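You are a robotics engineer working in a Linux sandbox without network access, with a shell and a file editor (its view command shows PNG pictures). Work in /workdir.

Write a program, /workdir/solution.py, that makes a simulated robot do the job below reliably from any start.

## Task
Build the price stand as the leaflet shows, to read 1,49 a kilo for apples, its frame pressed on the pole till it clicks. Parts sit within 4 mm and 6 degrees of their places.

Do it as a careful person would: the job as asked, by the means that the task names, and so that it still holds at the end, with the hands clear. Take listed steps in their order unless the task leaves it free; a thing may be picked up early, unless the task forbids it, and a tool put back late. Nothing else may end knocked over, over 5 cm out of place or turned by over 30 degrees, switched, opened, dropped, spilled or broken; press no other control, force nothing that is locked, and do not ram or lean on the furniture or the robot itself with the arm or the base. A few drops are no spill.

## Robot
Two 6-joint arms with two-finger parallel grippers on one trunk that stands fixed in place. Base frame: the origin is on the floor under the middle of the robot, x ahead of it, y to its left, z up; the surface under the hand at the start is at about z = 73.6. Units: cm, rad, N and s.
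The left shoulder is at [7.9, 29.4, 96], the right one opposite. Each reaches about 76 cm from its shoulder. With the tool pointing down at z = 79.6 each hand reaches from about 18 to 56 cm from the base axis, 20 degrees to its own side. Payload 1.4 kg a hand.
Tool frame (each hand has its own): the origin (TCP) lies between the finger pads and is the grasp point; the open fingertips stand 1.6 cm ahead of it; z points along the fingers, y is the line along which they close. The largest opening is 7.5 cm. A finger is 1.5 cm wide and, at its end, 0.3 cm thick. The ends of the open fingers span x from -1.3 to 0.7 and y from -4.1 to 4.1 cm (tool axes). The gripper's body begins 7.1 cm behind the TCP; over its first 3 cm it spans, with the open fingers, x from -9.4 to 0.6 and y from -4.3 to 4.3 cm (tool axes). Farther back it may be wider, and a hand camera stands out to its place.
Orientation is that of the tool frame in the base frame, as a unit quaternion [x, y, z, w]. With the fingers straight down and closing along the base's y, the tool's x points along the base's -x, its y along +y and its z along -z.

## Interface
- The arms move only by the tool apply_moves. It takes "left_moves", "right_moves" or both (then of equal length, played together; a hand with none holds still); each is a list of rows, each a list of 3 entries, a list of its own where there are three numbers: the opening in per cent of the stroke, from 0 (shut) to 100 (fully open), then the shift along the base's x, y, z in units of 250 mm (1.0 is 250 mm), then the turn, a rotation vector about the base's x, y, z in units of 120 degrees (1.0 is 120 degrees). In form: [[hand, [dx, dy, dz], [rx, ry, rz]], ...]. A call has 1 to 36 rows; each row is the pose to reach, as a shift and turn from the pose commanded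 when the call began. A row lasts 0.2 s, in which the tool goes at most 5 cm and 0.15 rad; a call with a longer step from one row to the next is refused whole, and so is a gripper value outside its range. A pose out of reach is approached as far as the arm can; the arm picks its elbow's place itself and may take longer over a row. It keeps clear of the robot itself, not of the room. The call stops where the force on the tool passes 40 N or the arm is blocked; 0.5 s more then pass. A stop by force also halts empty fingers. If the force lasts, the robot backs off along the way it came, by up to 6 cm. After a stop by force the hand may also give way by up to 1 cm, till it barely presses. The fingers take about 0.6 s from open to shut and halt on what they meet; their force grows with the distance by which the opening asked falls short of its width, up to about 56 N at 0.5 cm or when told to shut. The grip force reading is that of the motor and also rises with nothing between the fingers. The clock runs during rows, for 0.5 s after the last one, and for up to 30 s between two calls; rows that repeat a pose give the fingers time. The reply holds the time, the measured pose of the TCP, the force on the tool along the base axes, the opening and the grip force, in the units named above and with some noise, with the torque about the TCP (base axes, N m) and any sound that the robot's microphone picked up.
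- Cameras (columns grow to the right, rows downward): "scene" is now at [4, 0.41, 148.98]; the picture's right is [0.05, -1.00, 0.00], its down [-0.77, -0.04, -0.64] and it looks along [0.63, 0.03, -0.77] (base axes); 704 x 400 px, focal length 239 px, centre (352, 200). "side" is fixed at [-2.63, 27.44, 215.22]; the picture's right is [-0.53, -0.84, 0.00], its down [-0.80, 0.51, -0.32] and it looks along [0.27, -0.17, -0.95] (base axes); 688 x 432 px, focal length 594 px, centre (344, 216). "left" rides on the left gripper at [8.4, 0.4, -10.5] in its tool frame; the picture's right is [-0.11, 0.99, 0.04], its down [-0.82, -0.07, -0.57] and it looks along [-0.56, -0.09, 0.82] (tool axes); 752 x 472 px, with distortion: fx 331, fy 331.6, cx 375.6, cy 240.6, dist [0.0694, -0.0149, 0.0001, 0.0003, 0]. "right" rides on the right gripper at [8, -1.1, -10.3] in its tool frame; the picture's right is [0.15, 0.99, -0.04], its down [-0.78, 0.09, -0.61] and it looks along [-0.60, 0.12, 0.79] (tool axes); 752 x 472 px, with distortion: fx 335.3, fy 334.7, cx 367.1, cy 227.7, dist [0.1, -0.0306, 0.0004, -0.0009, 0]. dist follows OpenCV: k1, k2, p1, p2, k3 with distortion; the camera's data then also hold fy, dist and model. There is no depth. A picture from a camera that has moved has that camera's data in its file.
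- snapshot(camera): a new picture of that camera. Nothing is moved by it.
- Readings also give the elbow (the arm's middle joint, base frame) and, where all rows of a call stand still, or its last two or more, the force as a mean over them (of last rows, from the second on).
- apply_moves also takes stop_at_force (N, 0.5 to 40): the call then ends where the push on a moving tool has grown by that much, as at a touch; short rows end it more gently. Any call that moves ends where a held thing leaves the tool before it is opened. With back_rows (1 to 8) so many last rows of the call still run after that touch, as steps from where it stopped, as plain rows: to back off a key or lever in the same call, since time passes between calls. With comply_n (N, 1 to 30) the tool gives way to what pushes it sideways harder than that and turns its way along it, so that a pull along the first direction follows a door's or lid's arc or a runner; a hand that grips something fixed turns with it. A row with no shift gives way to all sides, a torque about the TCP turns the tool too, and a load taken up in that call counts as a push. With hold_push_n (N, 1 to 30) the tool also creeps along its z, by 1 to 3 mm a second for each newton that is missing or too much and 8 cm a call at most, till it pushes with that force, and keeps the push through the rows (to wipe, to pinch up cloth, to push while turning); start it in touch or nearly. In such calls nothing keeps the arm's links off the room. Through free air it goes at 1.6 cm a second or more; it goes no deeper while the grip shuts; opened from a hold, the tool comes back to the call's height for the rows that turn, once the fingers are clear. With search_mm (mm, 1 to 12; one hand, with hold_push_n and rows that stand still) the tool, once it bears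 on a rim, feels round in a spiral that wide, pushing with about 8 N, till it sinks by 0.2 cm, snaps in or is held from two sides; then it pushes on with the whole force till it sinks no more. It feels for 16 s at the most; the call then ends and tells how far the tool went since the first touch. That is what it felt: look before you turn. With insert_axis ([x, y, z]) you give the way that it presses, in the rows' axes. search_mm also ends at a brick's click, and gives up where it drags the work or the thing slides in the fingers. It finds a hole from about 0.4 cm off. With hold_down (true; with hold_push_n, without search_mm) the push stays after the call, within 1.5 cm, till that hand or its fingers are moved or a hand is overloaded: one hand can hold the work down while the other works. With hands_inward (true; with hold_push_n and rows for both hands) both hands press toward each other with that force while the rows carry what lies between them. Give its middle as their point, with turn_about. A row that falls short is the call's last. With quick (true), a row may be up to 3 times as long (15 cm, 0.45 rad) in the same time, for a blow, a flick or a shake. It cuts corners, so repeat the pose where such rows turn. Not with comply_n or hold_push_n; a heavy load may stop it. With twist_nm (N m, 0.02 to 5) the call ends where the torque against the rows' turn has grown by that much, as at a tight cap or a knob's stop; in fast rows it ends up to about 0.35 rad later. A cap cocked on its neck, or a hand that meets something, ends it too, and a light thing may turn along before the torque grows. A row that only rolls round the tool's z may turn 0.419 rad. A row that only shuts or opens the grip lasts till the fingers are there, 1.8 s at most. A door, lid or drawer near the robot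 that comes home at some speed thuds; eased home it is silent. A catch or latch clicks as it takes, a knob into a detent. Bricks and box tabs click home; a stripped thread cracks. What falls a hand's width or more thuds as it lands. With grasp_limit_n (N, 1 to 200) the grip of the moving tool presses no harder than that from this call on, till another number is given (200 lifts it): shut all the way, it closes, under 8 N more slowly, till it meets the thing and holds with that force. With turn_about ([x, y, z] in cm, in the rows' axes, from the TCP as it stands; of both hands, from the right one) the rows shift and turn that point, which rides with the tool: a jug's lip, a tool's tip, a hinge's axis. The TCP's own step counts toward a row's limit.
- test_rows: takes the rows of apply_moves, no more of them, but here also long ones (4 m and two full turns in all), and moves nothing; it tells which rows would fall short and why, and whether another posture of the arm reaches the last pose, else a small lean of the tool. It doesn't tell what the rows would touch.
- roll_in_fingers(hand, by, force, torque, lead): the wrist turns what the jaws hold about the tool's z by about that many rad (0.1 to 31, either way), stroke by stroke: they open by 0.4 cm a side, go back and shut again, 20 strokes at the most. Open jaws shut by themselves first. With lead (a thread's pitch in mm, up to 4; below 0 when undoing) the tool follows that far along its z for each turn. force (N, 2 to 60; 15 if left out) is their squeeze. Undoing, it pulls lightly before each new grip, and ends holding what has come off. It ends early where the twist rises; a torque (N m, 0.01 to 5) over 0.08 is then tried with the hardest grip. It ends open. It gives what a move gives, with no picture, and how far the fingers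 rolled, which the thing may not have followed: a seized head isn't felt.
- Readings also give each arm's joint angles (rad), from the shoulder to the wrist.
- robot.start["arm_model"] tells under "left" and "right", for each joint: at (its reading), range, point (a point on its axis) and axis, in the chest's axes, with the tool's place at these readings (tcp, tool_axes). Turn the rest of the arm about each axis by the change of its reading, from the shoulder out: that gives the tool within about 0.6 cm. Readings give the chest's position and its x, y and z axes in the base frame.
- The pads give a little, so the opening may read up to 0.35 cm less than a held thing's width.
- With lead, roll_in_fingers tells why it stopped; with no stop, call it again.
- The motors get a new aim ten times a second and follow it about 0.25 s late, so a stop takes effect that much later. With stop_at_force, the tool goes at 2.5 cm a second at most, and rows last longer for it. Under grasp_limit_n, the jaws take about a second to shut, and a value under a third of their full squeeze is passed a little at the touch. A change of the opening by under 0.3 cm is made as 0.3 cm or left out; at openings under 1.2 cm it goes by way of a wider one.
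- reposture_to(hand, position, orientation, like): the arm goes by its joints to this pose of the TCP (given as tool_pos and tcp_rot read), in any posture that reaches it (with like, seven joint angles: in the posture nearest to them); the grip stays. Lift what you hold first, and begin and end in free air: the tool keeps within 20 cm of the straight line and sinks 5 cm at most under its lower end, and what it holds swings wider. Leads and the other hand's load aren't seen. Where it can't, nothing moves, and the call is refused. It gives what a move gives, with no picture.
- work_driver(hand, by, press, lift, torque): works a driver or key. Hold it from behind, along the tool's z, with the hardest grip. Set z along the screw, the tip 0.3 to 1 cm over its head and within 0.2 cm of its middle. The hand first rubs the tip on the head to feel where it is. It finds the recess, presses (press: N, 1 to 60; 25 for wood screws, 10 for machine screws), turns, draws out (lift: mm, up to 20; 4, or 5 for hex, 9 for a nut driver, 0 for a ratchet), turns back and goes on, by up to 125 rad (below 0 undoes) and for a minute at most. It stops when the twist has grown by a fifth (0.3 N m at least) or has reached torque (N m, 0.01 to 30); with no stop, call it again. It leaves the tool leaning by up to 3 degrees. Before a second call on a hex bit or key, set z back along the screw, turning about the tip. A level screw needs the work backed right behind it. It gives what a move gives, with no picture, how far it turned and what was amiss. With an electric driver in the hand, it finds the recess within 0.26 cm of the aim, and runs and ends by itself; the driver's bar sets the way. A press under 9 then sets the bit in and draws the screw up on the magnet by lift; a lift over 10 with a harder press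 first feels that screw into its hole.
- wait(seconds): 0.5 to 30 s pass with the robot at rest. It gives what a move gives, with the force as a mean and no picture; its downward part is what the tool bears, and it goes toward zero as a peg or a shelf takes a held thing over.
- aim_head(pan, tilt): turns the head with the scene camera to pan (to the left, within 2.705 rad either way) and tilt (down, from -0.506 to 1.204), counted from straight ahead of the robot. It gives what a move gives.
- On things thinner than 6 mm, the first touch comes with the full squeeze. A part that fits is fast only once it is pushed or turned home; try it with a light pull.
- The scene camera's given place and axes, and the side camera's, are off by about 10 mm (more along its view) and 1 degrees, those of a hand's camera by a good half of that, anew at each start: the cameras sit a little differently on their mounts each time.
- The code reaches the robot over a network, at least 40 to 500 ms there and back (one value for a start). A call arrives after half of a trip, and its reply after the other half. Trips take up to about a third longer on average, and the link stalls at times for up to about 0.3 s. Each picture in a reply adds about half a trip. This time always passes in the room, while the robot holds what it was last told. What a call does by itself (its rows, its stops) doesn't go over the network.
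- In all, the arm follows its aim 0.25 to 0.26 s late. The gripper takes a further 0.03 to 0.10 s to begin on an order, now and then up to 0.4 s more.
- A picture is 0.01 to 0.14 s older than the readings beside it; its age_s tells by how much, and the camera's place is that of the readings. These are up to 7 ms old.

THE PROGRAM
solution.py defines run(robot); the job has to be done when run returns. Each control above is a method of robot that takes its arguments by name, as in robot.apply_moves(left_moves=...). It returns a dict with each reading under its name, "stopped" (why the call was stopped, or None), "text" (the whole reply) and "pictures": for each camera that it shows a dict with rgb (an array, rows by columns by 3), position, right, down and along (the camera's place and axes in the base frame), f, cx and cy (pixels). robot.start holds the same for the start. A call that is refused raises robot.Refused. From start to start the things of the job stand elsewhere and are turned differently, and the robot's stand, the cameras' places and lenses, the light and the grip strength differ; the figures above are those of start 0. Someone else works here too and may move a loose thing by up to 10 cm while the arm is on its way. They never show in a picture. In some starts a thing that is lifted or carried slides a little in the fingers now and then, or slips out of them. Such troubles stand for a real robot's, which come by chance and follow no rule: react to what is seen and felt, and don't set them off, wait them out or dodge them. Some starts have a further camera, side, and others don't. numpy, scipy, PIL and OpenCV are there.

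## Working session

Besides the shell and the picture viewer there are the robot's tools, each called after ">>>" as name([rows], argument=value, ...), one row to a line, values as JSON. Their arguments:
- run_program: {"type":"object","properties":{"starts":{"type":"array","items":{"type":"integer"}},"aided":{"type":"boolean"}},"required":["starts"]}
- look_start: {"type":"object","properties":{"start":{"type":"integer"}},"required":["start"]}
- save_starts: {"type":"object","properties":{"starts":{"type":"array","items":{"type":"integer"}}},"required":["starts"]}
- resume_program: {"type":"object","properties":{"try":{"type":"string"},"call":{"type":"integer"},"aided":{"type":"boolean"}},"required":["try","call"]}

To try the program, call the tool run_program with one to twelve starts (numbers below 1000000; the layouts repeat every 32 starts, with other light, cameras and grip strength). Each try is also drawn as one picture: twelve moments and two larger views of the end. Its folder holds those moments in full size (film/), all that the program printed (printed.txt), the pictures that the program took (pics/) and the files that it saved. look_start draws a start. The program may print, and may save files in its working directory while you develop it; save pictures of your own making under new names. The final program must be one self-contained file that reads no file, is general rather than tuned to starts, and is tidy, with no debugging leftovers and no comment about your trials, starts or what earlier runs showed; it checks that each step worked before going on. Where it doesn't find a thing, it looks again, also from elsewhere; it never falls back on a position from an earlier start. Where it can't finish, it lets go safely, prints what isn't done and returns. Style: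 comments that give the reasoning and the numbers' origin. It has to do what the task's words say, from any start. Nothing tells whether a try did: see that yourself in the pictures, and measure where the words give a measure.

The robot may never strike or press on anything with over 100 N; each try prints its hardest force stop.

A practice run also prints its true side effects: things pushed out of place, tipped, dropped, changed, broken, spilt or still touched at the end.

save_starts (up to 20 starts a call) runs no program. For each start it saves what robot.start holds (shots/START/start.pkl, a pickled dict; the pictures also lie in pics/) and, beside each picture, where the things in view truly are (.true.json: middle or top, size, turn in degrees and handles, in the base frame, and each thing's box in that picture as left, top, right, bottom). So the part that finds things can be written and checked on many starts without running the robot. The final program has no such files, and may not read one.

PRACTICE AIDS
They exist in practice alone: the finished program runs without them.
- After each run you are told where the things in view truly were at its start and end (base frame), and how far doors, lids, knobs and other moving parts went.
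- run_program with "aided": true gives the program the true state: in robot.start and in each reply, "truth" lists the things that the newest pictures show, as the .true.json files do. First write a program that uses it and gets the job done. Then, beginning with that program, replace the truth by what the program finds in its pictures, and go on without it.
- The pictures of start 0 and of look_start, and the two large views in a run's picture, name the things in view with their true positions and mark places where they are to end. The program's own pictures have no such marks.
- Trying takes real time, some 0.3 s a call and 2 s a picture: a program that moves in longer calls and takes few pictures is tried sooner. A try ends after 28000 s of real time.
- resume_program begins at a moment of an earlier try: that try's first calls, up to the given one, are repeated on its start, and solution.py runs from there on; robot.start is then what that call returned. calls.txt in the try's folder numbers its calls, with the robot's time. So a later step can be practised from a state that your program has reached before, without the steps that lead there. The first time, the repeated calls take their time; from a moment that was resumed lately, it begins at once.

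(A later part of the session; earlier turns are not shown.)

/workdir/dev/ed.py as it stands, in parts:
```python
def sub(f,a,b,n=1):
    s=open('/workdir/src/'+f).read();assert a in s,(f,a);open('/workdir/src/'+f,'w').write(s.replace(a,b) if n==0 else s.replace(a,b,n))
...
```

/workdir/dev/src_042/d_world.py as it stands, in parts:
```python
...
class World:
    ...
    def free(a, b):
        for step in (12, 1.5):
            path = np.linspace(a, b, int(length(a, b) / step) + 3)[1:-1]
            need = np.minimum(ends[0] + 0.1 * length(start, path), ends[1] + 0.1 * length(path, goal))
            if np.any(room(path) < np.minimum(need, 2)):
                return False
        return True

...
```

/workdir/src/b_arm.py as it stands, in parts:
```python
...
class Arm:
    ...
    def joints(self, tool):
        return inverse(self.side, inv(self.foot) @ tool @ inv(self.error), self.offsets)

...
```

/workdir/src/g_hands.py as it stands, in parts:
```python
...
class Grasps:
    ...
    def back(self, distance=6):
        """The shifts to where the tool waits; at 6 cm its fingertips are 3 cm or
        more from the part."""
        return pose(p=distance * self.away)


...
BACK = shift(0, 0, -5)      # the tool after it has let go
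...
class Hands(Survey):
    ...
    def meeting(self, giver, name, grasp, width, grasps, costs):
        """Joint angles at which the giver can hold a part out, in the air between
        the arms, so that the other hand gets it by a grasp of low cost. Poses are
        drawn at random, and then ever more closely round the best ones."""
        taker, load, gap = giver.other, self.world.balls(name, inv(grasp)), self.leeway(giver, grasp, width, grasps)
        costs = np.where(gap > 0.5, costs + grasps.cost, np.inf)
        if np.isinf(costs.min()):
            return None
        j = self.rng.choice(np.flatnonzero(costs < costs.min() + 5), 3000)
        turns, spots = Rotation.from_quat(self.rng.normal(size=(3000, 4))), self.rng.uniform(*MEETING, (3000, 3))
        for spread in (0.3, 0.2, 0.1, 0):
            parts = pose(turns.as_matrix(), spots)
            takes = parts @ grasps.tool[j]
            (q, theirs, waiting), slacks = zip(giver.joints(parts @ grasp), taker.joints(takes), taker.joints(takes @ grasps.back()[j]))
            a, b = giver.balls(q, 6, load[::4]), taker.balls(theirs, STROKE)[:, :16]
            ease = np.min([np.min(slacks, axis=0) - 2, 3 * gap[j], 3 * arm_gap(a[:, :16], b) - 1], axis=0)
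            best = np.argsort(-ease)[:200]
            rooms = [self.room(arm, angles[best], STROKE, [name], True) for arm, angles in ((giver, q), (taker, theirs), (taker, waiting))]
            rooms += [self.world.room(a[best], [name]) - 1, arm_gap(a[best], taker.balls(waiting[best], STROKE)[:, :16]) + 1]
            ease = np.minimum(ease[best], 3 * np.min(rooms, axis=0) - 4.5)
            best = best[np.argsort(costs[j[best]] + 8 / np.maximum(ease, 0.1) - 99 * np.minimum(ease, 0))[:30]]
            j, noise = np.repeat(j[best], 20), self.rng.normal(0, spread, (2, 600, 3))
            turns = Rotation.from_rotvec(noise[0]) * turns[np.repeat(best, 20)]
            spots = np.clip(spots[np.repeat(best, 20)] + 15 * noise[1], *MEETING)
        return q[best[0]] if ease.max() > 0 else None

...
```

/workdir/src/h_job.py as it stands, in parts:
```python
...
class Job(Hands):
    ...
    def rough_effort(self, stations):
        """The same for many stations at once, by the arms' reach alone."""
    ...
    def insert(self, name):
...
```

```bash
cd /workdir && cat src/h_job.py
```

```text
# ------------------------------------------------------------------- the job

SEATED = (0.03, 0.03, 0.03, 0.02, 0.02, 0.025)
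ENTERED = (0.04, 0.04, 0.6, 0.02, 0.02, 0.025)


class Job(Hands):
    """The leaflet's steps."""

    def seats(self, name):
        """A part's seats on its parent. The pole and the foot are square, so only
        the frame decides which way the stand faces."""
        seats = self.world.at(*JOINTS[name].seat) @ rz(np.arange(4) * np.pi / 2)
        if name == "frame":
            return seats[[np.argmin(apart(self.world.poses["pole"] @ seats, self.station)[1])]]
        return seats if name == "pole" else seats[:1]

    def effort(self, station):
        """The cost of the whole job with the stand at a station, by a dry run."""
        world, total, self.station = self.world, 0, station
        saved = dict(world.poses), dict(world.rests)
        world.poses["foot"] = station
        for name, joint in list(JOINTS.items())[1:]:
            goals = world.poses[joint.parent] @ self.seats(name)
            total += (self.plan(name, Grasps(world, kind_of(name)), goals, tries=6) or [30])[0]
            world.poses[name], world.rests[name] = goals[0], (joint.parent, SEATED, None)
        world.poses, world.rests = saved
        return total

    def rough_effort(self, stations):
        """The same for many stations at once, by the arms' reach alone."""
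        world, total, seats = self.world, 0, {"table": stations[:, None, None]}

        def least(arm, costs):
            """Over some of the cheaper grasps, and the four ways round of a square part."""
            i = self.rng.permutation(np.flatnonzero(costs <= costs.min() + 5))[:48 // len(turns)]
            slack = np.min([arm.joints(seats[name] @ turns @ M @ grasps.tool[i])[1] for M in ways], axis=0)
            return np.min(costs[i] + np.where(slack > 0, 2 / (0.5 + abs(slack)), np.inf), axis=(1, 2))

        for name, joint in JOINTS.items():
            seats[name], grasps = seats[joint.parent] @ world.at(*joint.seat), Grasps(world, kind_of(name))
            turns = rz(np.arange(4 if name in ("foot", "pole") else 1)[:, None] * np.pi / 2)
            ways, costs = (np.eye(4), HOVER @ joint.poses(world.scale)[0]), []
            for arm in self.arms:
                picks = self.pick_costs(arm, name, grasps)
                costs += [least(arm, picks), picks.min() + HANDOVER + least(arm.other, 3 * grasps.cost)]
            total += np.min(costs, axis=0).clip(0, 30)
        return total

    def choose_station(self):
        """Where to build: a free spot, well on the table, that the parts get to
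        with little strain and few changes of hands. Near the middle, the idle hand
        can look on best."""
        world, others = self.world, [n for n in self.world.poses if n != "foot"]
        x, y, yaw = grid(range(28, 51, 2), range(-36, 37, 2), rad(range(-145, 0, 20)))
        stations = shift(x, y, world.table) @ rz(yaw)
        foot, frame = placed(stations, world.balls("foot")), placed(stations, world.balls("frame", shift(0, 0, 5))[::3])
        room = world.room(np.hstack([foot, frame]), only=others)
        jut = np.maximum(0.5 - self.inland(foot), 0)
        free, cost = (room > 1.5) & (jut < 2.5), np.full(len(x), np.inf)
        extra = 0.08 * np.hypot(x - 33, y) + abs(yaw + rad(45)) + 5 / np.maximum(room, 1) + 3 * jut
        cost[free] = extra[free] + self.rough_effort(stations[free])
        tried = [(self.effort(M) + 1, M) for M in world.poses["foot"] @ rz(np.arange(4) * np.pi / 2)
                 if -2.2 < yaw_of(M) < 0 and not self.holder("foot")]
        while len(tried) < 10 and np.isfinite(cost.min()):
            i = np.argmin(cost)
            tried.append((self.effort(stations[i]) + extra[i], stations[i]))
            # What the rough count has missed at this station, it will have at similar ones.
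            distance = np.hypot(x - x[i], y - y[i]) / 15 + 2 * abs(yaw - yaw[i])
            cost += np.where(distance < 0.3, np.inf, np.clip(tried[-1][0] + 2 - cost[i], 0, 8) * np.exp(-distance ** 2))
        if not tried:
            raise Trouble("there is no room for the stand")
        self.station = min(tried, key=lambda option: option[0])[1]

    def place_foot(self):
        world = self.world
        self.choose_station()
        goals = self.station @ rz(np.arange(4) * np.pi / 2)
        distance, angle = apart(goals, self.place("foot"))
        if not self.holder("foot") and np.any((distance < 1) & (angle < 0.1)):
            return
        arm = self.fetch("foot", goals)
        goal = goals[np.argmin(self.put_costs(arm, "foot", inv(arm.in_hand)[None], vec(arm.width), goals))]
        self.reach(arm, shift(0, 0, LIFT["foot"]) @ goal @ inv(arm.in_hand))
        self.look([arm], ["foot"], ["foot"])
        arm.trace([shift(0, 0, z) @ world.level(self.place("foot")) @ inv(arm.in_hand) for z in (1.5, -0.8)], 0.5)
        world.move("foot", world.level(self.place("foot")))
        world.rests["foot"] = ("table", ON_TABLE, None)
        self.release(arm, 3)
        self.look([arm], ["foot"], ["foot"])

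    def onlookers(self, arm, name, seat):
        """The hands that watch a part go in. The working hand's own camera sees a
        flat part edge-on and can mistake one wall for the next, so the other one
        looks on obliquely, best from the front."""
        def merit(direction):
            x, y, z = direction @ seat[:3, :3]
            return -abs(abs(y) - 0.6) - abs(z - 0.5) - 0.15 * y

        half, _, height = self.world.shape(name).hi.max(0)
        points = apply(seat @ self.world.at(0, 0, JOINTS[name].depth), np.transpose(grid([-half, 0, half], [0], [-4, 1, height])))
        watching = self.face(arm.other, points, merit, (23, 28, 33, 38), self.world.company("foot") + [name],
                             busy=arm.joints(seat @ inv(arm.in_hand))[0])
        return [arm, arm.other] if watching else [arm]

    def insert(self, name):
        world, joint = self.world, JOINTS[name]
        seats = self.seats(name)
        arm = self.fetch(name, world.poses[joint.parent] @ seats)
        seat = seats[np.argmin(self.put_costs(arm, name, inv(arm.in_hand)[None], vec(arm.width), world.poses[joint.parent] @ seats))]
        marks, way = world.company("foot") + [name], joint.poses(world.scale)

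        def tool(M):
            return world.poses[joint.parent] @ seat @ M @ inv(arm.in_hand)

        def offset():
            return (inv(world.poses[joint.parent] @ seat) @ self.place(name))[:3, 3]

        def watch():
            self.look(eyes, marks, [name, joint.parent])
            self.note("off", twist(inv(world.poses[joint.parent] @ seat) @ self.place(name)))

        def enter():
            """One try to get the part into its opening and down. A tile is left to
            drop its last bit, since the fingers don't fit into the pocket."""
            watch()
            arm.line(tool(way[0]), step=0.5)
            watch()
            arm.settle(tool(way[0]), vec(0.12, 0.12, 0.35, 0.025, 0.025, 0.015), arm.in_hand)
            against = shift(*-0.25 * arm.skid() * (joint.way is SPIRAL))
            arm.trace([tool(way[1]), *against @ tool(np.array(way[2:-1])), tool(way[-1])], 0.2)
            if "snap" in arm.heard:
                return True
            watch()
            (x, y, z), home = offset(), 0.5 if kind_of(name) == "tile" else -0.4
            self.note("try", len(eyes), np.round([x, y, z - joint.depth * world.scale], 2))
            if abs(x) > 0.4 or abs(y) > 0.3 or z > joint.depth * world.scale - 0.45:
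                return False
            arm.trace([tool(shift(0, 0, home))], 0.3)
            return "snap" in arm.heard or offset()[2] < home + 1.4

        self.reach(arm, tool(HOVER @ way[0]))
        self.note("mark", name)
        eyes = self.onlookers(arm, name, world.poses[joint.parent] @ seat)
        for _ in range(4):
            if enter():
                break
            arm.trace([shift(0, 0, way[0][2, 3] + 1 - offset()[2]) @ arm.tool], 0.4)
        else:
            raise Trouble(f"the {name} doesn't go in")
        for force in (12, 17, 22, 27, 32) if name == "frame" else ():
            if "snap" not in arm.heard:
                arm.press(force)
                self.note("try", force)
        if name == "frame" and "snap" not in arm.heard:
            raise Trouble("the frame doesn't click")
        world.move(name, self.place(name))
        world.rests[name] = (joint.parent, ENTERED, seat)
        self.release(arm, 1.2)
        self.verify(eyes, [name])

    def verify(self, eyes, names):
        """Looks whether parts that were let go sit on their seats."""
        world = self.world
        for name in names:
            parent, _, seat = world.rests[name]
            world.move(name, world.poses[parent] @ seat)
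            # The click vouches for the frame's height.
            world.rests[name] = (parent, SEATED if name == "frame" else ENTERED, seat)
        self.look(eyes, world.company("foot"), names)
        for name in names:
            parent, _, seat = world.rests[name]
            height = (inv(world.poses[parent] @ seat) @ world.poses[name])[2, 3]
            self.note("height", height)
            if height > 0.35:
                raise Trouble(f"the {name} sits {height:.1f} cm too high")
            world.rests[name] = (parent, SEATED, seat)

    def inspect(self, names):
        """With the hands clear, looks at the stand from its front. Gives those of
        the parts that are not on their seats or don't read as they should."""
        world, amiss = self.world, []
        points = apply(world.poses["foot"] @ rz(yaw_of(self.station) - yaw_of(world.poses["foot"])),
                       np.transpose(grid([-9, 0, 9], [0], [5, 14, 23])))
        front = unit(apply(world.poses["frame"] if world.rests["frame"][0] == "pole" else self.station, [0, -90, 40]) - points.mean(0))
        arm = next((arm for arm in self.arms[::-1] if self.face(arm, points, lambda u: 3 * u @ front, (26, 31, 36), world.company("foot"))), None)
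        if arm is None:
            raise Trouble("no hand gets to look at the stand")
        for name in names:
            try:
                self.verify([arm], [name])
                label = kind_of(name) in ("tile", "card") and self.figure({arm.side: arm.view}, arm.side, name)
                if label and label not in name + " apples":
                    raise Trouble(f"the {name} reads as \"{label}\"")
            except Trouble as trouble:
                print("Check:", trouble)
                amiss.append(name)
        return amiss

    def withdraw(self):
        """Takes both arms away from the things, an empty hand along its fingers
        and a full one upward, and notes a part that has left its hand."""
        for arm in self.arms:
            if arm.held:
                arm.grip(0)
                if arm.width < 0.6 * arm.firm - 0.02:
                    self.world.settle(arm.held, self.world.level(self.place(arm.held)))
                    arm.held, arm.load = None, 0
        for arm in 2 * sorted(self.arms, key=lambda arm: bool(arm.held)):       # one may be in the other's way
            with contextlib.suppress(Trouble):
                if self.room(arm, arm.q) < 2:
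                    arm.trace([shift(0, 0, 5) @ arm.tool if arm.held else arm.tool @ BACK], 0.6)
            with contextlib.suppress(Trouble):
                self.park(arm)
                arm.opening = 0 if arm.held else STROKE     # shut, the fingers hide more from the camera

    def recover(self, name):
        """After a trouble: stands back and sees where things are now. Tells whether
        the part is in its place after all."""
        self.withdraw()
        views = self.overview()
        for plate in PLATES:
            if not self.holder(plate):
                self.seek(views, "scene", plate, 14) or self.seek(views, "scene", plate, *ANYWHERE)
        if self.holder(name) or name in ("foot", "check"):
            return False
        if self.world.rests[name][2] is not None and not self.inspect([name]):
            return True
        self.seek(views, "scene", name, 25)
        self.find(name, self.world.middle(name))
        return False

    def put_down(self, arm):
        """Leaves what a hand holds on a free spot of the table, as low as it can."""
        world, name = self.world, arm.held
        x, y, yaw, pitch = grid(range(30, 56, 4), range(-44, 45, 4), rad(range(0, 360, 45)), rad([-45, 0, 45]))
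        tools = shift(x, y, 0) @ rz(yaw) @ DOWN @ ry(pitch)
        tools = tools[self.inland(placed(tools, world.balls(name, arm.in_hand))) > 10]      # it may topple and roll
        heights = placed(tools, world.balls(name, arm.in_hand))[..., 2]
        tools[:, 2, 3] = world.table + 4 - np.minimum(heights.min(1), -2)
        q, slack = arm.joints(tools)
        i = np.argmax(np.minimum(np.minimum(self.room(arm, q), slack), 2.5) - 0.1 * np.ptp(heights, axis=1))
        self.go(arm, q[i])
        arm.trace([shift(0, 0, -4) @ tools[i]], 0.5)
        self.release(arm, 3)
        self.park(arm)

    def step(self, name, attempt):
        """Does one step. Gives the steps that turn out to need doing again."""
        self.daring = 0.5 * min(attempt, 2)
        if name == "survey":
            self.withdraw()
            self.survey(attempt)
        elif attempt and self.recover(name):
            pass
        elif name == "foot":
            self.place_foot()
        elif name == "check":
            self.withdraw()
            amiss = self.inspect(list(JOINTS)[3:])
            return amiss + ["check"] * bool(amiss)
        else:
            self.insert(name)
        return []

    def build(self):
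        steps, attempts = ["survey", *JOINTS, "check"], collections.Counter()
        while steps and attempts[steps[0]] < 5:
            name = steps[0]
            self.note("=====", name)
            try:
                steps = self.step(name, attempts[name]) + steps[1:]
            except (Trouble, self.robot.Refused) as trouble:
                print(f"Trouble with the {name}: {trouble}")
            attempts[name] += 1
        print("Not done: " + ", ".join(steps) if steps else "The price stand is built.")
        for arm in self.arms:
            with contextlib.suppress(Trouble, self.robot.Refused):
                self.withdraw()
                if arm.held:
                    self.put_down(arm)


def run(robot):
    Job(robot).build()
```

```bash
cd /workdir && cat src/b_arm.py
```

```text
# ------------------------------------------------------------------ the arms
# Link lengths and joint ranges are those of robot.start["arm_model"], counted
# from the upright arm: base turn, shoulder, elbow, wrist pitch, yaw and roll.

SHOULDER = {"left": vec(6, 30, 96), "right": vec(6, -30, 96)}
UPPER, FORE, CRANK = 26.4, np.hypot(6, 24.5), np.arctan2(6, 24.5)
WRIST, TCP = 7.4, vec(4.4, 0, 16.63)
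LOWEST = vec(-2.0, -1.536, CRANK + 0.1, -1.536, -1.536, -2.059)
HIGHEST = vec(2.0, 2.059, 3.054, 1.536, 1.536, 2.059)
STROKE = 7.5
DOWN = ry(np.pi)
# Each joint is a spring with dry friction: it rests about LAG short of its aim,
# and cannot step less than STICK. SPRING is its stiffness in N cm per rad.
LAG = vec(0.01, 0.031, 0.021, 0.025, 0.021, 0.016)
STICK = 0.004
SPRING = vec(8000, 8000, 8000, 1000, 1000, 1000)
# The readings are the motors'. By the cameras, a link trails its motor by FLEX of
# the motor's own lag, and by PLAY where gravity doesn't take the backlash up.
FLEX, PLAY = 0.07, vec(0.0025, 0, 0, 0.001, 0.0015, 0.0015)
# What the readings may be off by, at the tool; measured against the cameras.
READING = vec(0.6, 0.6, 0.6, 0.04, 0.04, 0.04)
# Most of that stems from fixed offsets, about this large, of the six joints, the
# tool and the arm's foot. SCATTER is the rest, which changes with the posture.
OFFSETS = np.r_[0.01, 0.01, 0.01, 0.02, 0.02, 0.02, READING / 4, 0.4, 0.4, 0.4]
SCATTER = vec(0.3, 0.3, 0.3, 0.008, 0.008, 0.008)


class Trouble(Exception):
    """A step did not work; the text tells why."""


def links(side, q):
    """Poses of upper arm, forearm, wrist link and tool."""
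    a, b, c, d, e, f = np.moveaxis(q, -1, 0)
    upper = shift(*SHOULDER[side]) @ rz(a) @ shift(2, 0, 0) @ ry(b)
    fore = upper @ shift(0, 0, UPPER) @ ry(c)
    wrist = fore @ shift(-6, 0, 24.5) @ ry(d)
    return upper, fore, wrist, wrist @ shift(0, 0, WRIST) @ rx(e) @ rz(f) @ shift(*TCP)


def forward(side, q):
    return links(side, q)[3]


def inverse(side, M, offsets=0):
    """Joint angles for a tool pose, and their slack: how far they stay from the
    joints' ends and from the stretched arm, in cm of the tool's way."""
    x, y, z = np.moveaxis(M[..., :3, 3] - M[..., :3, :3] @ TCP - SHOULDER[side], -1, 0)
    a = np.arctan2(y, x)
    N = rz(-a) @ M
    pitch = np.arctan2(N[..., 0, 2], N[..., 2, 2]) % (2 * np.pi)
    out, up = np.hypot(x, y) - 2 - WRIST * np.sin(pitch), z - WRIST * np.cos(pitch)
    bend = np.arccos(np.clip((out ** 2 + up ** 2 - UPPER ** 2 - FORE ** 2) / (2 * UPPER * FORE), -1, 1))
    b = np.arctan2(out, up) - np.arctan2(FORE * np.sin(bend), UPPER + FORE * np.cos(bend))
    q = np.stack([a, b, bend + CRANK, pitch - b - bend - CRANK, -np.arcsin(np.clip(N[..., 1, 2], -1, 1)),
                  np.arctan2(N[..., 1, 0], N[..., 1, 1])], axis=-1) - offsets
    room = 20 * (np.minimum(q - LOWEST, HIGHEST - q) - LAG)
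    room[..., 2] = np.minimum(UPPER + FORE - 0.15 - np.hypot(out, up), 20 * (HIGHEST[2] - q[..., 2]))
    return q, room.min(-1)


def friction(q):
    """The shoulder's friction grows with the arm's leverage on it."""
    return vec(1, 0.65 + 0.63 * max(np.sin(q[1]), -0.2), 1, 1, 1, 1)


def finger_corners(width):
    """One finger as two convex pieces, measured in the hand camera's pictures:
    x, thickness behind the pad and z in the tool's axes."""
    waist = [[0.76, 0, -1.4], [0.76, 0.62, -1.4], [-2.9, 0, -1.4], [-2.9, 0.4, -1.4]]
    tip = [[x, y, 1.57] for x in (-0.55, 0.55) for y in (0, 0.28)] + [[-1.8, 0, 0.15], [-1.8, 0.3, 0.15]]
    root = [[0.92, 2.1, -5.1], [0.8, 2.4, -7], [0.8, 0, -7], [-6.6, 0, -7], [-6.6, 1.5, -7]]
    return [np.array(piece + waist) + [0, width / 2, 0] for piece in (tip, root)]


# Balls (x, y, z, radius) that cover the links, sized from the head camera's
# pictures with up to 1 cm to spare. A finger's y counts from its pad.
LINK_BALLS = [[[0, 0, 13, 5], [0, 0, 20, 5.5]],
              [[-2, 0, 0, 7.5], [-6, 0, 7, 5.5], [-6, 0, 13, 5], [-6, 0, 19, 5]],
              [[0, 0, 0, 5.5], [0, 0, WRIST, 5], [-4.3, 0, WRIST, 5.2]]]
BODY_BALLS = [[-4.4, 0, -13, 4.5]] + [[x, y, -9.6, 3.2] for x in (-1.8, -7) for y in (-2, 2)]
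FINGER_BALLS = [[0.3, 0.1, 1.35, 0.27], [-0.35, 0.1, 1.35, 0.27], [0.3, 0.15, 0.5, 0.35], [-1.1, 0.1, 0.5, 0.35],
                [0.3, 0.25, -0.6, 0.4], [-0.9, 0.2, -0.6, 0.4], [-2, 0.2, -0.6, 0.4],
                [0.3, 0.45, -2, 0.55], [-1.2, 0.4, -2, 0.55], [-2.7, 0.4, -2, 0.55],
                [0, 0.8, -3.6, 0.85], [-1.7, 0.7, -3.6, 0.85], [-3.5, 0.6, -3.6, 0.85],
                [-0.4, 1.3, -5.7, 1.3], [-2.8, 1.2, -5.7, 1.3], [-5, 1.1, -5.7, 1.3],
                [-0.8, 1.2, -8, 1.7], [-4.2, 1.2, -8, 1.7], [-7.5, 1.2, -8, 1.7]]


def placed(M, balls):
    balls = np.asarray(balls, float)
    centres = apply(M, balls[:, :3])
    return np.concatenate([centres, np.broadcast_to(balls[:, 3:], centres.shape[:-1] + (1,))], axis=-1)


class Arm:
    """One arm: what it was told, where it reads to be and where it truly is."""

    def __init__(self, robot, side):
        self.robot, self.side = robot, side
        self.aim, self.opening = self.motors(robot.start), STROKE
        self.read(robot.start)
        self.lag = np.array([-LAG, LAG])    # for moving down and up; learned as it goes
        self.mount = self.given_mount = inv(forward(side, self.q)) @ camera_pose(robot.start["pictures"][side])
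        self.forget()
        self.held, self.in_hand = None, None    # a part's name, and its pose in the tool's axes
        self.grasp = None                   # the tool's planned pose in that part's axes
        self.firm = None                    # the opening at which it was gripped
        self.load = 0                       # that part's weight, N
        self.view = None                    # its camera's last picture
        self.other = None                   # the other arm
        self.heard = ""                     # the sounds during its moves since the last grasp

    def forget(self):
        """Takes the readings for true again."""
        self.foot, self.offsets = np.eye(4), np.zeros(6)
        self.error = self.usual = np.eye(4)     # the tool's own offset, in this posture and on the whole
        self.checked = None                     # the read pose at which the true one was last seen
        self.sightings = []                     # joint angles, and what they told of the offsets

    def snapshot(self):
        self.view = View(self.robot.snapshot(camera=self.side)["pictures"][self.side])
        return self.view

    def motors(self, reply):
        R = Rotation.from_quat(reply[self.side + "_tcp_rot"]).as_matrix()
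        return inverse(self.side, pose(R, reply[self.side + "_tool_pos"]))[0]

    def read(self, reply):
        lead = self.aim - self.motors(reply)
        self.q = self.aim - (1 + FLEX) * lead - PLAY * np.clip(1.5 * lead / LAG, -1, 1)
        self.width = reply[self.side + "_width"]

    def true(self, q):
        return self.foot @ forward(self.side, q + self.offsets) @ self.error

    @property
    def tool(self):
        return self.true(self.q)

    @property
    def camera(self):
        return self.tool @ self.mount

    @property
    def doubt(self):
        """How much of the readings' error may be new since it was last seen."""
        if self.checked is None:
            return 2.0      # at first the things' places are as unsure
        distance, angle = apart(self.checked, forward(self.side, self.q))
        return min(0.2 + distance / 25 + angle / 0.8, 1.0)

    def seen_at(self, camera, checked):
        """Notes where pictures put the hand's camera. If that was checked against
        other things, the fixed offsets are fitted anew to all postures so far."""
        tool, read = camera @ inv(self.mount), forward(self.side, self.q)
        if checked:
            joints = twist(inv(read) @ forward(self.side, self.q + 1e-4 * np.eye(6))).T / 1e-4
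            rows = np.c_[np.c_[joints, np.eye(6), adjoint(inv(read))[:, :3]] * OFFSETS, twist(inv(read) @ tool)]
            self.sightings = [s for s in self.sightings if norm(s[0] - self.q) > 0.3] + [(self.q, rows / SCATTER[:, None])]
            rows = np.vstack([rows for _, rows in self.sightings] + [np.eye(15, 16)])
            fitted = OFFSETS * np.linalg.lstsq(rows[:, :-1], rows[:, -1], rcond=None)[0]
            self.offsets, self.usual, self.foot, self.checked = fitted[:6], untwist(fitted[6:12]), shift(*fitted[12:]), read
        self.error = inv(self.foot @ forward(self.side, self.q + self.offsets)) @ tool

    def squared(self):
        """The held part's pose in the tool, put flat between the pads."""
        off = inv(self.in_hand @ self.grasp)
        return inv(self.grasp @ shift(off[0, 3], 0, off[2, 3]) @ ry(np.arctan2(off[0, 2], off[2, 2])))

    def joints(self, tool):
        return inverse(self.side, inv(self.foot) @ tool @ inv(self.error), self.offsets)

    def hand(self, tool, width, load=()):
        """The hand's balls at a tool pose, with those of a load in the tool's axes."""
        lens = apply(self.mount, [0, 0, -0.8])
        parts = [placed(tool, [*BODY_BALLS, [*lens, 2.6], [*(lens + [0, 0, -10]) / 2, 1.5], *load])]
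        parts += [placed(tool @ shift(0, s * width / 2, 0), np.array(FINGER_BALLS) * [1, s, 1, 1]) for s in (1, -1)]
        return np.concatenate(parts, axis=-2)

    def balls(self, q, width, load=()):
        """Nine balls for the links, seven for the hand's body, then the rest."""
        *arm, tool = (self.foot @ M for M in links(self.side, q + self.offsets))
        parts = [placed(M, balls) for M, balls in zip(arm, LINK_BALLS)]
        return np.concatenate(parts + [self.hand(tool @ self.error, width, load)], axis=-2)

    def send(self, aims):
        """Plays joint aims as rows, split where they would be too long."""
        aims = np.clip(aims, LOWEST + 0.003, HIGHEST - 0.003)
        while len(aims):
            rows = [self.aim]
            for aim in aims:
                distance, angle = apart(forward(self.side, rows[-1]), forward(self.side, aim))
                rows += list(np.linspace(rows[-1], aim, int(max(distance / 4.2, angle / 0.13)) + 2)[1:])
            start, goals = forward(self.side, self.aim), forward(self.side, np.array(rows[1:37]))
            shifts, turns = (goals - start)[:, :3, 3] / 25, twist(goals @ inv(start))[:, 3:] / rad(120)
            moves = [[100 * self.opening / STROKE, s.tolist(), t.tolist()] for s, t in zip(shifts, turns)]
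            reply = self.robot.apply_moves(**{self.side + "_moves": moves})
            self.aim, aims = rows[:37][-1], rows[37:]
            self.heard += str(reply.get("heard", ""))
            self.read(reply)
            if reply["stopped"] or "out of reach" in reply["text"]:
                short = reply["stopped"] or np.abs(self.aim - self.q).max() > 0.2
                self.reset(reply)
                self.other.reset(reply)
                if short:
                    raise Trouble(f"the {self.side} arm was stopped ({reply['stopped'] or 'out of reach'})")

    def reset(self, reply):
        """A stop, or a row that falls short, changes the poses from which both
        arms' rows count. So the present pose is commanded outright."""
        self.aim = np.clip(self.motors(reply), LOWEST + 0.01, HIGHEST - 0.01)
        M = forward(self.side, self.aim)
        with contextlib.suppress(self.robot.Refused):
            reply = self.robot.reposture_to(hand=self.side, position=M[:3, 3].tolist(), like=reply[self.side + "_joint angles"],
                                            orientation=Rotation.from_matrix(M[:3, :3]).as_quat().tolist())
        self.read(reply)

    def bend(self, q, force):
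        """How far the aims must lead for the tool to push upward with that force."""
        levers = (forward(self.side, q + 1e-4 * np.eye(6)) - forward(self.side, q))[:, 2, 3] / 1e-4
        return (1 + FLEX) * force * levers / SPRING

    def skid(self):
        """Which way the held part's lower end slides for each cm that the arm is
        sent on after that has touched down, since the wrist gives most."""
        way = ((self.true(self.q + self.bend(self.q, 0.1)) - self.tool) @ self.in_hand)[:3, 3]
        return way / way[2] - UP

    def follow(self, path, free=True):
        """Takes the joints along a path. Each aim leads by its joint's lag, and a
        joint with next to nothing to do is left stuck. A move through free air
        shows the lags anew."""
        aims, at, way = [], self.q.copy(), np.zeros(6, int)
        lag = self.lag * friction(at)
        lead = np.clip(self.aim - at - self.bend(at, self.load), *(0.7 * lag + 0.3 * lag[::-1]))
        for q in path:
            moves = np.abs(q - at) > 0.75 * STICK
            rising = (q > at).astype(int)
            extra = 0.2 * (2 * rising - 1) * np.abs(self.bend(q, self.load))    # a load adds friction
            lead = np.where(moves, self.lag[rising, range(6)] * friction(q) + extra, lead)
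            if not aims:    # take up the slack first, so that all joints start together
                aims.append(at + 0.8 * lead + self.bend(at, self.load))
            at, way = np.where(moves, q, at), np.where(moves, 2 * rising - 1, way)
            aims.append(at + lead + self.bend(q, self.load))
        self.send(aims + aims[-1:])
        if free and apart(forward(self.side, self.q), forward(self.side, at))[0] > 3:
            raise Trouble(f"the {self.side} arm didn't get where it was sent")
        if free and self.load < 3:
            for j in np.flatnonzero(way):
                self.lag[int(way[j] > 0), j] += 0.5 * np.clip(at[j] - self.q[j], -0.015, 0.015)
            self.lag = np.clip(self.lag, [-1.8 * LAG, 0.3 * LAG], [-0.3 * LAG, 1.8 * LAG])

    def press(self, force):
        """Pushes straight down with that force and lets up again."""
        bend, lag = self.bend(self.q, -force), self.lag * friction(self.q)
        lead = np.where(np.abs(bend) > STICK, lag[(bend > 0).astype(int), range(6)], lag.mean(0))
        self.send([self.q + lead + share * bend for share in (0, 0.25, 0.5, 0.75, 1, 1, 1, 1, 0.5)]
                  + [self.q + lag.mean(0)] * 2)

    def travel(self, corners):
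        """Goes straight in joint space from corner to corner, easing in and out."""
        path = []
        for a, b in zip([self.q] + corners, corners):
            poses = forward(self.side, np.linspace(a, b, 9))
            distance, angle = apart(poses[:-1], poses[1:])
            n = int(np.maximum(distance / 2.5, angle / 0.09).sum()) + 2
            path += [a + (b - a) * (1 - np.cos(np.pi * k / n)) / 2 for k in range(1, n + 1)]
        self.follow(path)
        if self.doubt > 0.9:
            self.error = self.usual

    def trace(self, corners, step, free=False):
        """Moves the true tool along straight lines from pose to pose. It pauses at
        each, since the trailing joints would cut the corner."""
        path, slack = self.joints(np.array([M for a, b in zip([self.tool] + corners, corners)
                                            for M in [*straight(a, b, step), b, b, b]][:-3]))
        if slack[-1] < -0.8:
            raise Trouble(f"the {self.side} hand can't reach that far")
        self.follow(path, free)

    def line(self, *corners, step=1.0):
        """Straight moves through free air."""
        self.trace(list(corners), step, free=True)

    def settle(self, tool, tolerance, at=np.eye(4)):
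        """Brings the tool within a tolerance: three lengths and three angles, of
        the pose `at` that rides on it. Stuck joints stay put exactly, so each try
        moves only the set of joints that promises the least miss, counting 2 mrad
        of scatter for every joint that moves."""
        for _ in range(5):
            back = inv(self.tool @ at)
            miss = twist(back @ tool @ at) / tolerance
            if norm(miss) < 1:
                return
            J = (twist(back @ self.true(self.q + 1e-4 * np.eye(6)) @ at) / tolerance).T / 1e-4
            options = [(miss @ miss, np.zeros(6))]
            for chosen in map(np.array, itertools.product((False, True), repeat=6)):
                step = np.zeros(6)
                step[chosen] = np.linalg.lstsq(J[:, chosen], miss, rcond=None)[0]
                inside = (self.q + step > LOWEST + LAG) & (self.q + step < HIGHEST - LAG)
                if np.all((np.abs(step) > STICK)[chosen]) and np.all(inside[chosen]):
                    options.append((np.sum((J @ step - miss) ** 2) + np.sum((0.002 * J[:, chosen]) ** 2), step))
            step = min(options, key=lambda option: option[0])[1]
            if not step.any():
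                return
            self.follow([self.q + step])

    def grip(self, opening):
        self.opening = float(np.clip(opening, 0, STROKE))
        self.follow([self.q])


def camera_pose(picture):
    U, _, V = np.linalg.svd(np.stack([picture[k] for k in ("right", "down", "along")], axis=1))
    return pose(U @ V, picture["position"])
```

```bash
cd /workdir && cat src/e_rig.py
```

```text
# ------------------------------------------------------- moving and looking
# How loosely a thing rests: standard deviations of three shifts and three turns.

ON_TABLE = (0.4, 0.4, 0.03, 0.003, 0.003, 0.03)
STANDING = (0.15, 0.15, 0.02, 0.04, 0.02, 0.04)
LYING = (0.4, 0.4, 0.4, 0.05, 0.05, 0.05)
# Between the pads, in the tool's axes: a part can only slide and turn along them.
GRIPPED = (0.3, 0.04, 0.3, 0.012, 0.06, 0.012)
HEAD_READING = vec(1, 1, 1.5, 0.02, 0.02, 0.02)
TABLE = 73.9    # the nominal height; the robot may stand 1 cm higher or lower
# Shares of matching edge points. A right fit gives 0.6 to 0.9, clutter about 0.2,
# and a fit that has slipped by one edge up to 0.45.
SURE, FOUND = 0.62, 0.48
# The finger's outline that faces the hand camera: x, thickness behind the pad, z.
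FINGER_LINE = np.array([[0.92, 1.99, -5.08], [0.76, 0.62, -1.4], [0.55, 0.26, 1.53], [0.55, 0, 1.53],
                        [-0.53, 0, 1.57], [-1.8, 0, 0.15], [-4.14, 0, -3.5]])
HAND_CORNERS = np.transpose(grid([-9.4, 0.8], [-6.2, 6.2], [-10, -6.6]))
# Swung outward, the arms hide nothing of the table from the head.
PARKED = {"left": vec(0.85, 0, 1.6, 1.2, 0, 0), "right": vec(-0.85, 0, 1.6, 1.2, 0, 0)}


class Rig:
    """Both arms, the cameras and what they have found out about the things."""

    def __init__(self, robot):
        self.robot = robot
        self.left, self.right = self.arms = Arm(robot, "left"), Arm(robot, "right")
        self.left.other, self.right.other = self.right, self.left
        self.rng = np.random.default_rng(0)
        self.world = World(1.0, TABLE)
        self.daring = 0     # how much of the spare in the arms' balls is given up
        self.head, self.head_error = None, np.eye(4)    # its camera as read, and the true one in those axes
        self.brink = vec(30, 0)     # the table's near edge; a cautious guess till it is seen

    def inland(self, points):
        """How far a set of points stays on the table, from its near edge."""
        return (points[..., 0] - self.brink[0] - self.brink[1] * points[..., 1]).min(-1)

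    def holder(self, name):
        return next((arm for arm in self.arms if arm.held == name), None)

    def place(self, name):
        """A thing's pose; a held one goes with its hand."""
        for arm in self.arms:
            if arm.held:
                self.world.move(arm.held, arm.tool @ arm.in_hand)
        return self.world.poses.get(name)

    def room(self, arm, q, width=None, without=(), alone=False):
        """The least gap round the arm at these joint angles, with what it holds
        or else with an empty hand of that width. `alone` leaves the other arm out."""
        self.place(None)
        if width is None:
            # A heavy part sways and sags, so it gets a millimetre more for each newton.
            load = self.world.balls(arm.held, arm.in_hand) + [0, 0, 0, 0.15 * arm.load] if arm.held else ()
            balls, without = arm.balls(q, max(arm.width, arm.opening), load), (arm.held, *without)
        else:
            balls = arm.balls(q, width)
        balls[..., :14, 3] -= self.daring
        gap = self.world.room(balls, without)
        gap = np.minimum(gap, gap_between(balls[..., :2, :], balls[..., 9:, :]) + 1)
        if not alone:
            other = arm.other
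            gap = np.minimum(gap, arm_gap(balls, other.balls(other.q, other.width)))
        return gap

    def strain(self, arm, tools, widths, alone=True):
        """The cost of each tool pose: it grows as slack and room run out."""
        q, slack = arm.joints(tools)
        cost, near = np.full(slack.shape, np.inf), slack > -0.3 * self.daring
        if near.any():
            room = self.room(arm, q[near], np.broadcast_to(widths, slack.shape)[near], alone=alone)
            cost[near] = np.where(room > 0.1, 2 / (0.5 + slack[near]) + 0.4 / np.maximum(room, 0.1), np.inf)
        return cost

    def go(self, arm, goal):
        """Takes an arm to these joint angles on a free way."""
        route = find_route(arm.q, goal, lambda q: self.room(arm, q), self.rng)
        if route is None:
            raise Trouble(f"no free way for the {arm.side} arm")
        arm.travel(route)

    def reach(self, arm, tool):
        """Takes a tool to a pose on a free way."""
        goal, slack = arm.joints(tool)
        if slack < -0.8:
            raise Trouble(f"the {arm.side} hand can't reach that far")
        self.go(arm, goal)

    def park(self, arm):
        if np.abs(arm.q - PARKED[arm.side]).max() > 0.2:
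            self.go(arm, PARKED[arm.side])

    def hiders(self, arm, own):
        """The arm's parts as (shape, pose, margin), for its own camera or another."""
        fingers = [Solid(piece * [1, s, 1]) for piece in finger_corners(arm.width) for s in (1, -1)]
        parts = [(finger, arm.tool, 0.07 if own else 0.25) for finger in fingers] + [(Solid(HAND_CORNERS), arm.tool, 0.2)]
        return parts if own else parts + [(Balls(arm.balls(arm.q, arm.width)[:16]), np.eye(4), 0.3)]

    def face(self, arm, points, merit, distances, without=(), busy=None):
        """Takes the hand's camera to where it sees the points, if it can. `merit`
        rates the directions from the points to the camera. The other arm is left
        room to go on to the joint angles `busy`."""
        middle, other = np.mean(points, axis=0), arm.other
        azimuth, elevation, distance = grid(np.arange(24) * np.pi / 12, rad([8, 20, 32, 45, 60, 75]), distances)
        eyes = shift(*middle) @ rz(azimuth) @ ry(-elevation) @ shift(distance, 0, 0) @ ry(-np.pi / 2)
        # The fingers fill one half of the picture, so aim 17 degrees off its middle.
        tools = eyes[:, None] @ rz(np.arange(12) * np.pi / 6) @ rx(-0.29) @ inv(arm.mount)
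        q, slack = arm.joints(tools)
        self.place(None)
        hiders = self.hiders(other, False) + [
            (self.world.shape(n), M, 0) for n, M in self.world.poses.items() if n not in without]
        score = np.full(slack.shape, -np.inf)
        for i in np.flatnonzero(slack.max(1) > 1):
            eye = eyes[i, :3, 3]
            hidden = np.any([s.hides(apply(inv(M), eye), apply(inv(M), points), m) for s, M, m in hiders], axis=0)
            score[i] = merit(unit(eye - middle)) - 2 * hidden.mean() - 0.01 * distance[i]
        x, y, z = np.moveaxis(apply(inv(tools @ arm.mount), points), -1, 0)
        score -= 2 * np.mean((abs(x) > z) | (y < -0.62 * z) | (y > 0.05 * z), axis=-1)    # out of the free half
        score = np.where(slack > 1, score - 0.05 * norm(q - arm.q, axis=-1), -np.inf).ravel()
        q = q.reshape(-1, 6)[np.argsort(-score)[:np.isfinite(score).sum()]]
        q = q[arm_gap(arm.balls(q, arm.width), other.balls(other.q if busy is None else busy, STROKE)) > 3]
        for goal in q[self.room(arm, q) > 3][:12:2] if len(q) else ():
            route = find_route(arm.q, goal, lambda q: self.room(arm, q), self.rng)
            if route:
                arm.travel(route)
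                return True
        return False

    def calibrate(self, arm):
        """The camera's given place in the hand is about 0.5 cm off. Its own
        fingers show the true one, which is what grasping needs. Of two pictures
        with different backgrounds, the one that matches better is taken."""
        line, results = FINGER_LINE + [0, arm.width / 2, 0], []
        mounts = arm.given_mount @ shift(*grid(*[np.arange(-1.8, 1.81, 0.12)] * 2, np.arange(-3.2, 3.21, 0.16)))
        for view in (View(self.robot.start["pictures"][arm.side]), arm.snapshot()):
            fit = Fit()
            fit.add_view("camera", view, arm.given_mount)
            fit.tie("base", "camera", (0.4, 0.4, 0.7, 0.01, 0.01, 0.01))
            fit.add_body("fingers", Outline([line, line * [1, -1, 1]]), np.eye(4), on="base")
            likeliest = np.argsort(-fit.rate("fingers", arm.given_mount @ inv(mounts)))[:40:4]
            best_of(fit, [{"camera": M} for M in mounts[likeliest]], (8, 4, 2))
            results.append((fit.quality()[0], fit.poses["camera"]))
        quality, arm.mount = max(results, key=lambda result: result[0])
        self.note("calibrated", [r[0] for r in results], twist(inv(results[0][1]) @ results[1][1]))
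        if quality < SURE:      # one finger alone gives 0.5
            raise Trouble(f"the {arm.side} camera doesn't show its fingers")

    def scene(self, names, views, without=(), margin=0.3):
        """A fit of the cameras and the named things, tied as they rest. The other
        things only hide."""
        world, fit = self.world, Fit()
        self.place(None)
        fit.views = views
        if "scene" in views:
            fit.poses["scene"] = self.head @ self.head_error
            fit.tie("base", "scene", HEAD_READING, self.head)
        for arm in self.arms:
            fit.poses[arm.side] = arm.camera
            fit.tie("base", arm.side, arm.doubt * READING, at=inv(arm.mount))
            for own, seen_by in ((True, arm), (False, arm.other)):
                for shape, M, spare in self.hiders(arm, own):
                    fit.add_block(shape, M, spare, arm.side, [seen_by.side])
        for name, M in world.poses.items():
            if name in names:
                fit.add_body(name, world.shape(name), M)
            elif name not in without:
                fit.add_block(world.shape(name), M, margin)
        for name in names:
            parent, sigma, seat = world.rests[name]
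            arm = next((arm for arm in self.arms if arm.side == parent), None)
            if arm:
                fit.tie(parent, name, GRIPPED, inv(arm.mount) @ arm.squared(), at=inv(arm.in_hand))
            elif parent in names:
                fit.tie(parent, name, sigma, seat)
            else:
                fit.tie("base", name, sigma, world.level(world.poses[name]) if sigma is ON_TABLE else None)
        return fit

    def locate(self, fit, arms, more):
        """Finds the hands' cameras one after the other, by the resting things in
        their own pictures. A held part is left out of the onlooker's picture till
        the end, where it tells that part's direction well but not its distance."""
        views, fit.views, bodies = fit.views, {}, dict(fit.bodies)
        marks = [name for name in bodies if not self.holder(name)]
        for name in set(bodies) - set(marks):
            fit.add_body(name, self.world.shape(name), fit.poses[name], views=[self.holder(name).side])

        def moved(changes):
            return [{n: change @ fit.poses[n] for n in (v, arm.held) if n in fit.poses} for change in changes]

        for arm in sorted(arms, key=lambda arm: bool(arm.held)):
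            v, doubt = arm.side, arm.doubt + more
            fit.views[v] = views[v]
            if marks:
                found = [fit.poses[v]] + search(fit, v, marks, doubt, self.rng, int(2 + 5 * doubt))
                best_of(fit, moved(found @ inv(fit.poses[v])), (7, 4, 3), marks, v)
        fit.bodies = bodies
        if arm.held in bodies and len(arms) == 2 and doubt > 0.5:
            middle, eye = apply(fit.poses[arm.held], self.world.shape(arm.held).middle), fit.poses[arm.other.side]
            seen = [apply(eye @ inv(M), middle) for M in search(fit, arm.other.side, [arm.held], doubt, self.rng, 1)]
            best_of(fit, moved(shift(*spot - middle + depth * unit(spot - eye[:3, 3]))
                               for spot in [middle] + seen for depth in np.linspace(-1.8, 1.8, 7)), (6, 3), bodies)

    def look(self, arms, names, focus=()):
        """Fits new pictures from these hands and learns from them where the
        tools and the named things are. Those in focus may have slid a little.
        Each of them has to match, and so has each picture as a whole; if that
        isn't sure, the search is made again more widely."""
        views, results = {arm.side: arm.snapshot() for arm in arms}, []
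        for more in (0, 0.8):
            fit = self.scene(names, views)
            self.locate(fit, arms, more)
            fit.solve((5, 3, 2))
            for name in focus:
                best_of(fit, [{}] + [{name: M} for M in self.alternatives(fit, name, 3, 1 + more)], (3, 2), [name])
            shares = [fit.quality(name) for name in focus] + [fit.quality(view=v) for v in views]
            results.append((min([share for share, count in shares if count > 10], default=0), fit))
            if results[-1][0] > SURE:
                break
        share, fit = max(results, key=lambda result: result[0])
        self.last, self.shares = fit, [round(float(r[0]), 2) for r in results]
        if share < FOUND:
            raise Trouble(f"the {' and the '.join(focus or names)} can't be seen where expected")
        for arm in self.arms:
            arm.seen_at(fit.poses[arm.side], arm in arms and (len(arms) == 2 or names != [arm.held]))
            if arm.held in names:
                arm.in_hand = inv(arm.tool) @ fit.poses[arm.held]
        self.world.update({name: fit.poses[name] for name in names})

    def alternatives(self, fit, name, count, spread=1):
        """Other likely poses of a thing within the play of its rest. Thin parts
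        have pairs of close edges, between which a local fit can slip."""
        _, _, _, weight = next(tie for tie in fit.ties if tie[1] == name)
        steps = self.rng.normal(size=(1500, 6)) * self.rng.uniform(0.3, 2.5 * spread, (1500, 1)) @ np.linalg.inv(weight).T
        poses = fit.poses[name] @ pose(Rotation.from_rotvec(steps[:, 3:]).as_matrix(), steps[:, :3])
        corners = self.world.balls(name)[:, :3]
        chosen = [fit.poses[name]]
        for M in poses[np.argsort(-fit.rate(name, poses))[:60]]:
            if len(chosen) <= count and norm(apply(np.array(chosen), corners) - apply(M, corners), axis=2).max(1).min() > 0.3:
                chosen.append(M)
        return chosen[1:]
```

```bash
cd /workdir && cat dev/ed.py && cp -r src dev/src_043b && python3 - <<'E'
import sys;sys.path.insert(0,'dev')
from ed import *
sub('src/g_hands.py','''            (q, theirs, waiting), slacks = zip(giver.joints(parts @ grasp), taker.joints(takes), taker.joints(takes @ grasps.back()[j]))
''','''            (q, _, theirs, waiting), slacks = zip(giver.joints(parts @ grasp), giver.joints(parts @ grasp @ BACK),
                                                  taker.joints(takes), taker.joints(takes @ grasps.back()[j]))
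''')
sub('src/h_job.py','''        cost[free] = extra[free] + self.rough_effort(stations[free])
''','''        if free.any():
            cost[free] = extra[free] + self.rough_effort(stations[free])
''')
E
dev/build.sh dev/harness.py dev/quiet.py; cat dev/sum.sh dev/tr.sh dev/lg.sh
```

```text
def sub(f,a,b,n=1):
    s=open('/workdir/src/'+f).read();assert a in s,(f,a);open('/workdir/src/'+f,'w').write(s.replace(a,b) if n==0 else s.replace(a,b,n))
def cut(f,a,b,new):
    "replace from the start of a up to (not including) b"
    s=open('/workdir/src/'+f).read();i=s.index(a);j=s.index(b,i+1) if b else len(s);open('/workdir/src/'+f,'w').write(s[:i]+new+s[j:])
def app(f,t): open('/workdir/src/'+f,'a').write(t)
2326 solution.py
#!/bin/bash
cd /workdir; date
for d in runs/$1*; do echo -n "${d#runs/}: "; grep -E "^(=====|height|try|station|Trouble|\w+Error|Not done)|NOTE|calls" $d/log.txt | sed -E 's/^try 2 \[.* -[12]\.[0-9]* *\]$//; s/^height -?0(\.[01][0-9]*)?$//; s/^try 12$//; s/.*NOTE \[.heard: snap.\]//; s/apply_moves: NOTE//; s/===== (tile )?(..).*/|\2/; s/Trouble with the [a-z ]*:/!/; s/ +/ /g' | grep -v '^$' | grep -v "\['stops so far: [0-9]*'\]" | cut -c1-130 | tr '\n' ' '; echo; done
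#!/bin/bash
# tr.sh run : each trouble with the last call number before it
for d in /workdir/runs/$1*; do echo "${d##*/}"; awk '{if(match($0,/(look|mv|seek| )\[[0-9]+\]/)){s=substr($0,RSTART,RLENGTH);gsub(/[^0-9]/,"",s);n=s+0} if($0~/^Trouble/){sub(/Trouble with the /,""); print "  ",n,substr($0,1,70)}}' $d/log.txt; done
#!/bin/bash
# lg.sh run from to : compact log between calls
awk -v a=$2 -v b=$3 '{if(match($0,/(look|mv|seek| )\[[0-9]+\]/)){s=substr($0,RSTART,RLENGTH);gsub(/[^0-9]/,"",s);n=s+0} if(n>=a&&n<=b)print}' /workdir/runs/$1*/log.txt | grep -v "^time\|checkpoint\|${NOC:- cand }" | sed -E 's/ q \[[^]]*\]//; s/([0-9]\.[0-9])[0-9]([] ])/\1\2/g; s/ +/ /g; s/\[ /[/g; s/ \]/]/g; s/ doubt\[[^]]*\] [0-9.]+s//' | cut -c1-${4:-230}Traceback (most recent call last):
  File "<stdin>", line 3, in <module>
  File "/workdir/dev/ed.py", line 2, in sub
    s=open('/workdir/src/'+f).read();assert a in s,(f,a);open('/workdir/src/'+f,'w').write(s.replace(a,b) if n==0 else s.replace(a,b,n))
      ~~~~^^^^^^^^^^^^^^^^^^^
FileNotFoundError: [Errno 2] No such file or directory: '/workdir/src/src/g_hands.py'
```

```bash
cd /workdir && python3 - <<'E'
import sys;sys.path.insert(0,'dev')
from ed import *
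sub('g_hands.py','''            (q, theirs, waiting), slacks = zip(giver.joints(parts @ grasp), taker.joints(takes), taker.joints(takes @ grasps.back()[j]))
''','''            (q, _, theirs, waiting), slacks = zip(giver.joints(parts @ grasp), giver.joints(parts @ grasp @ BACK),
                                                  taker.joints(takes), taker.joints(takes @ grasps.back()[j]))
''')
sub('h_job.py','''        cost[free] = extra[free] + self.rough_effort(stations[free])
''','''        if free.any():
            cost[free] = extra[free] + self.rough_effort(stations[free])
''')
E
dev/build.sh dev/harness.py dev/quiet.py; python3 -c "print([384+l for l in (6,10,15,16,27,7,17,20,25,12,19,30)])"
```

```text
2328 solution.py
[390, 394, 399, 400, 411, 391, 401, 404, 409, 396, 403, 414]
```

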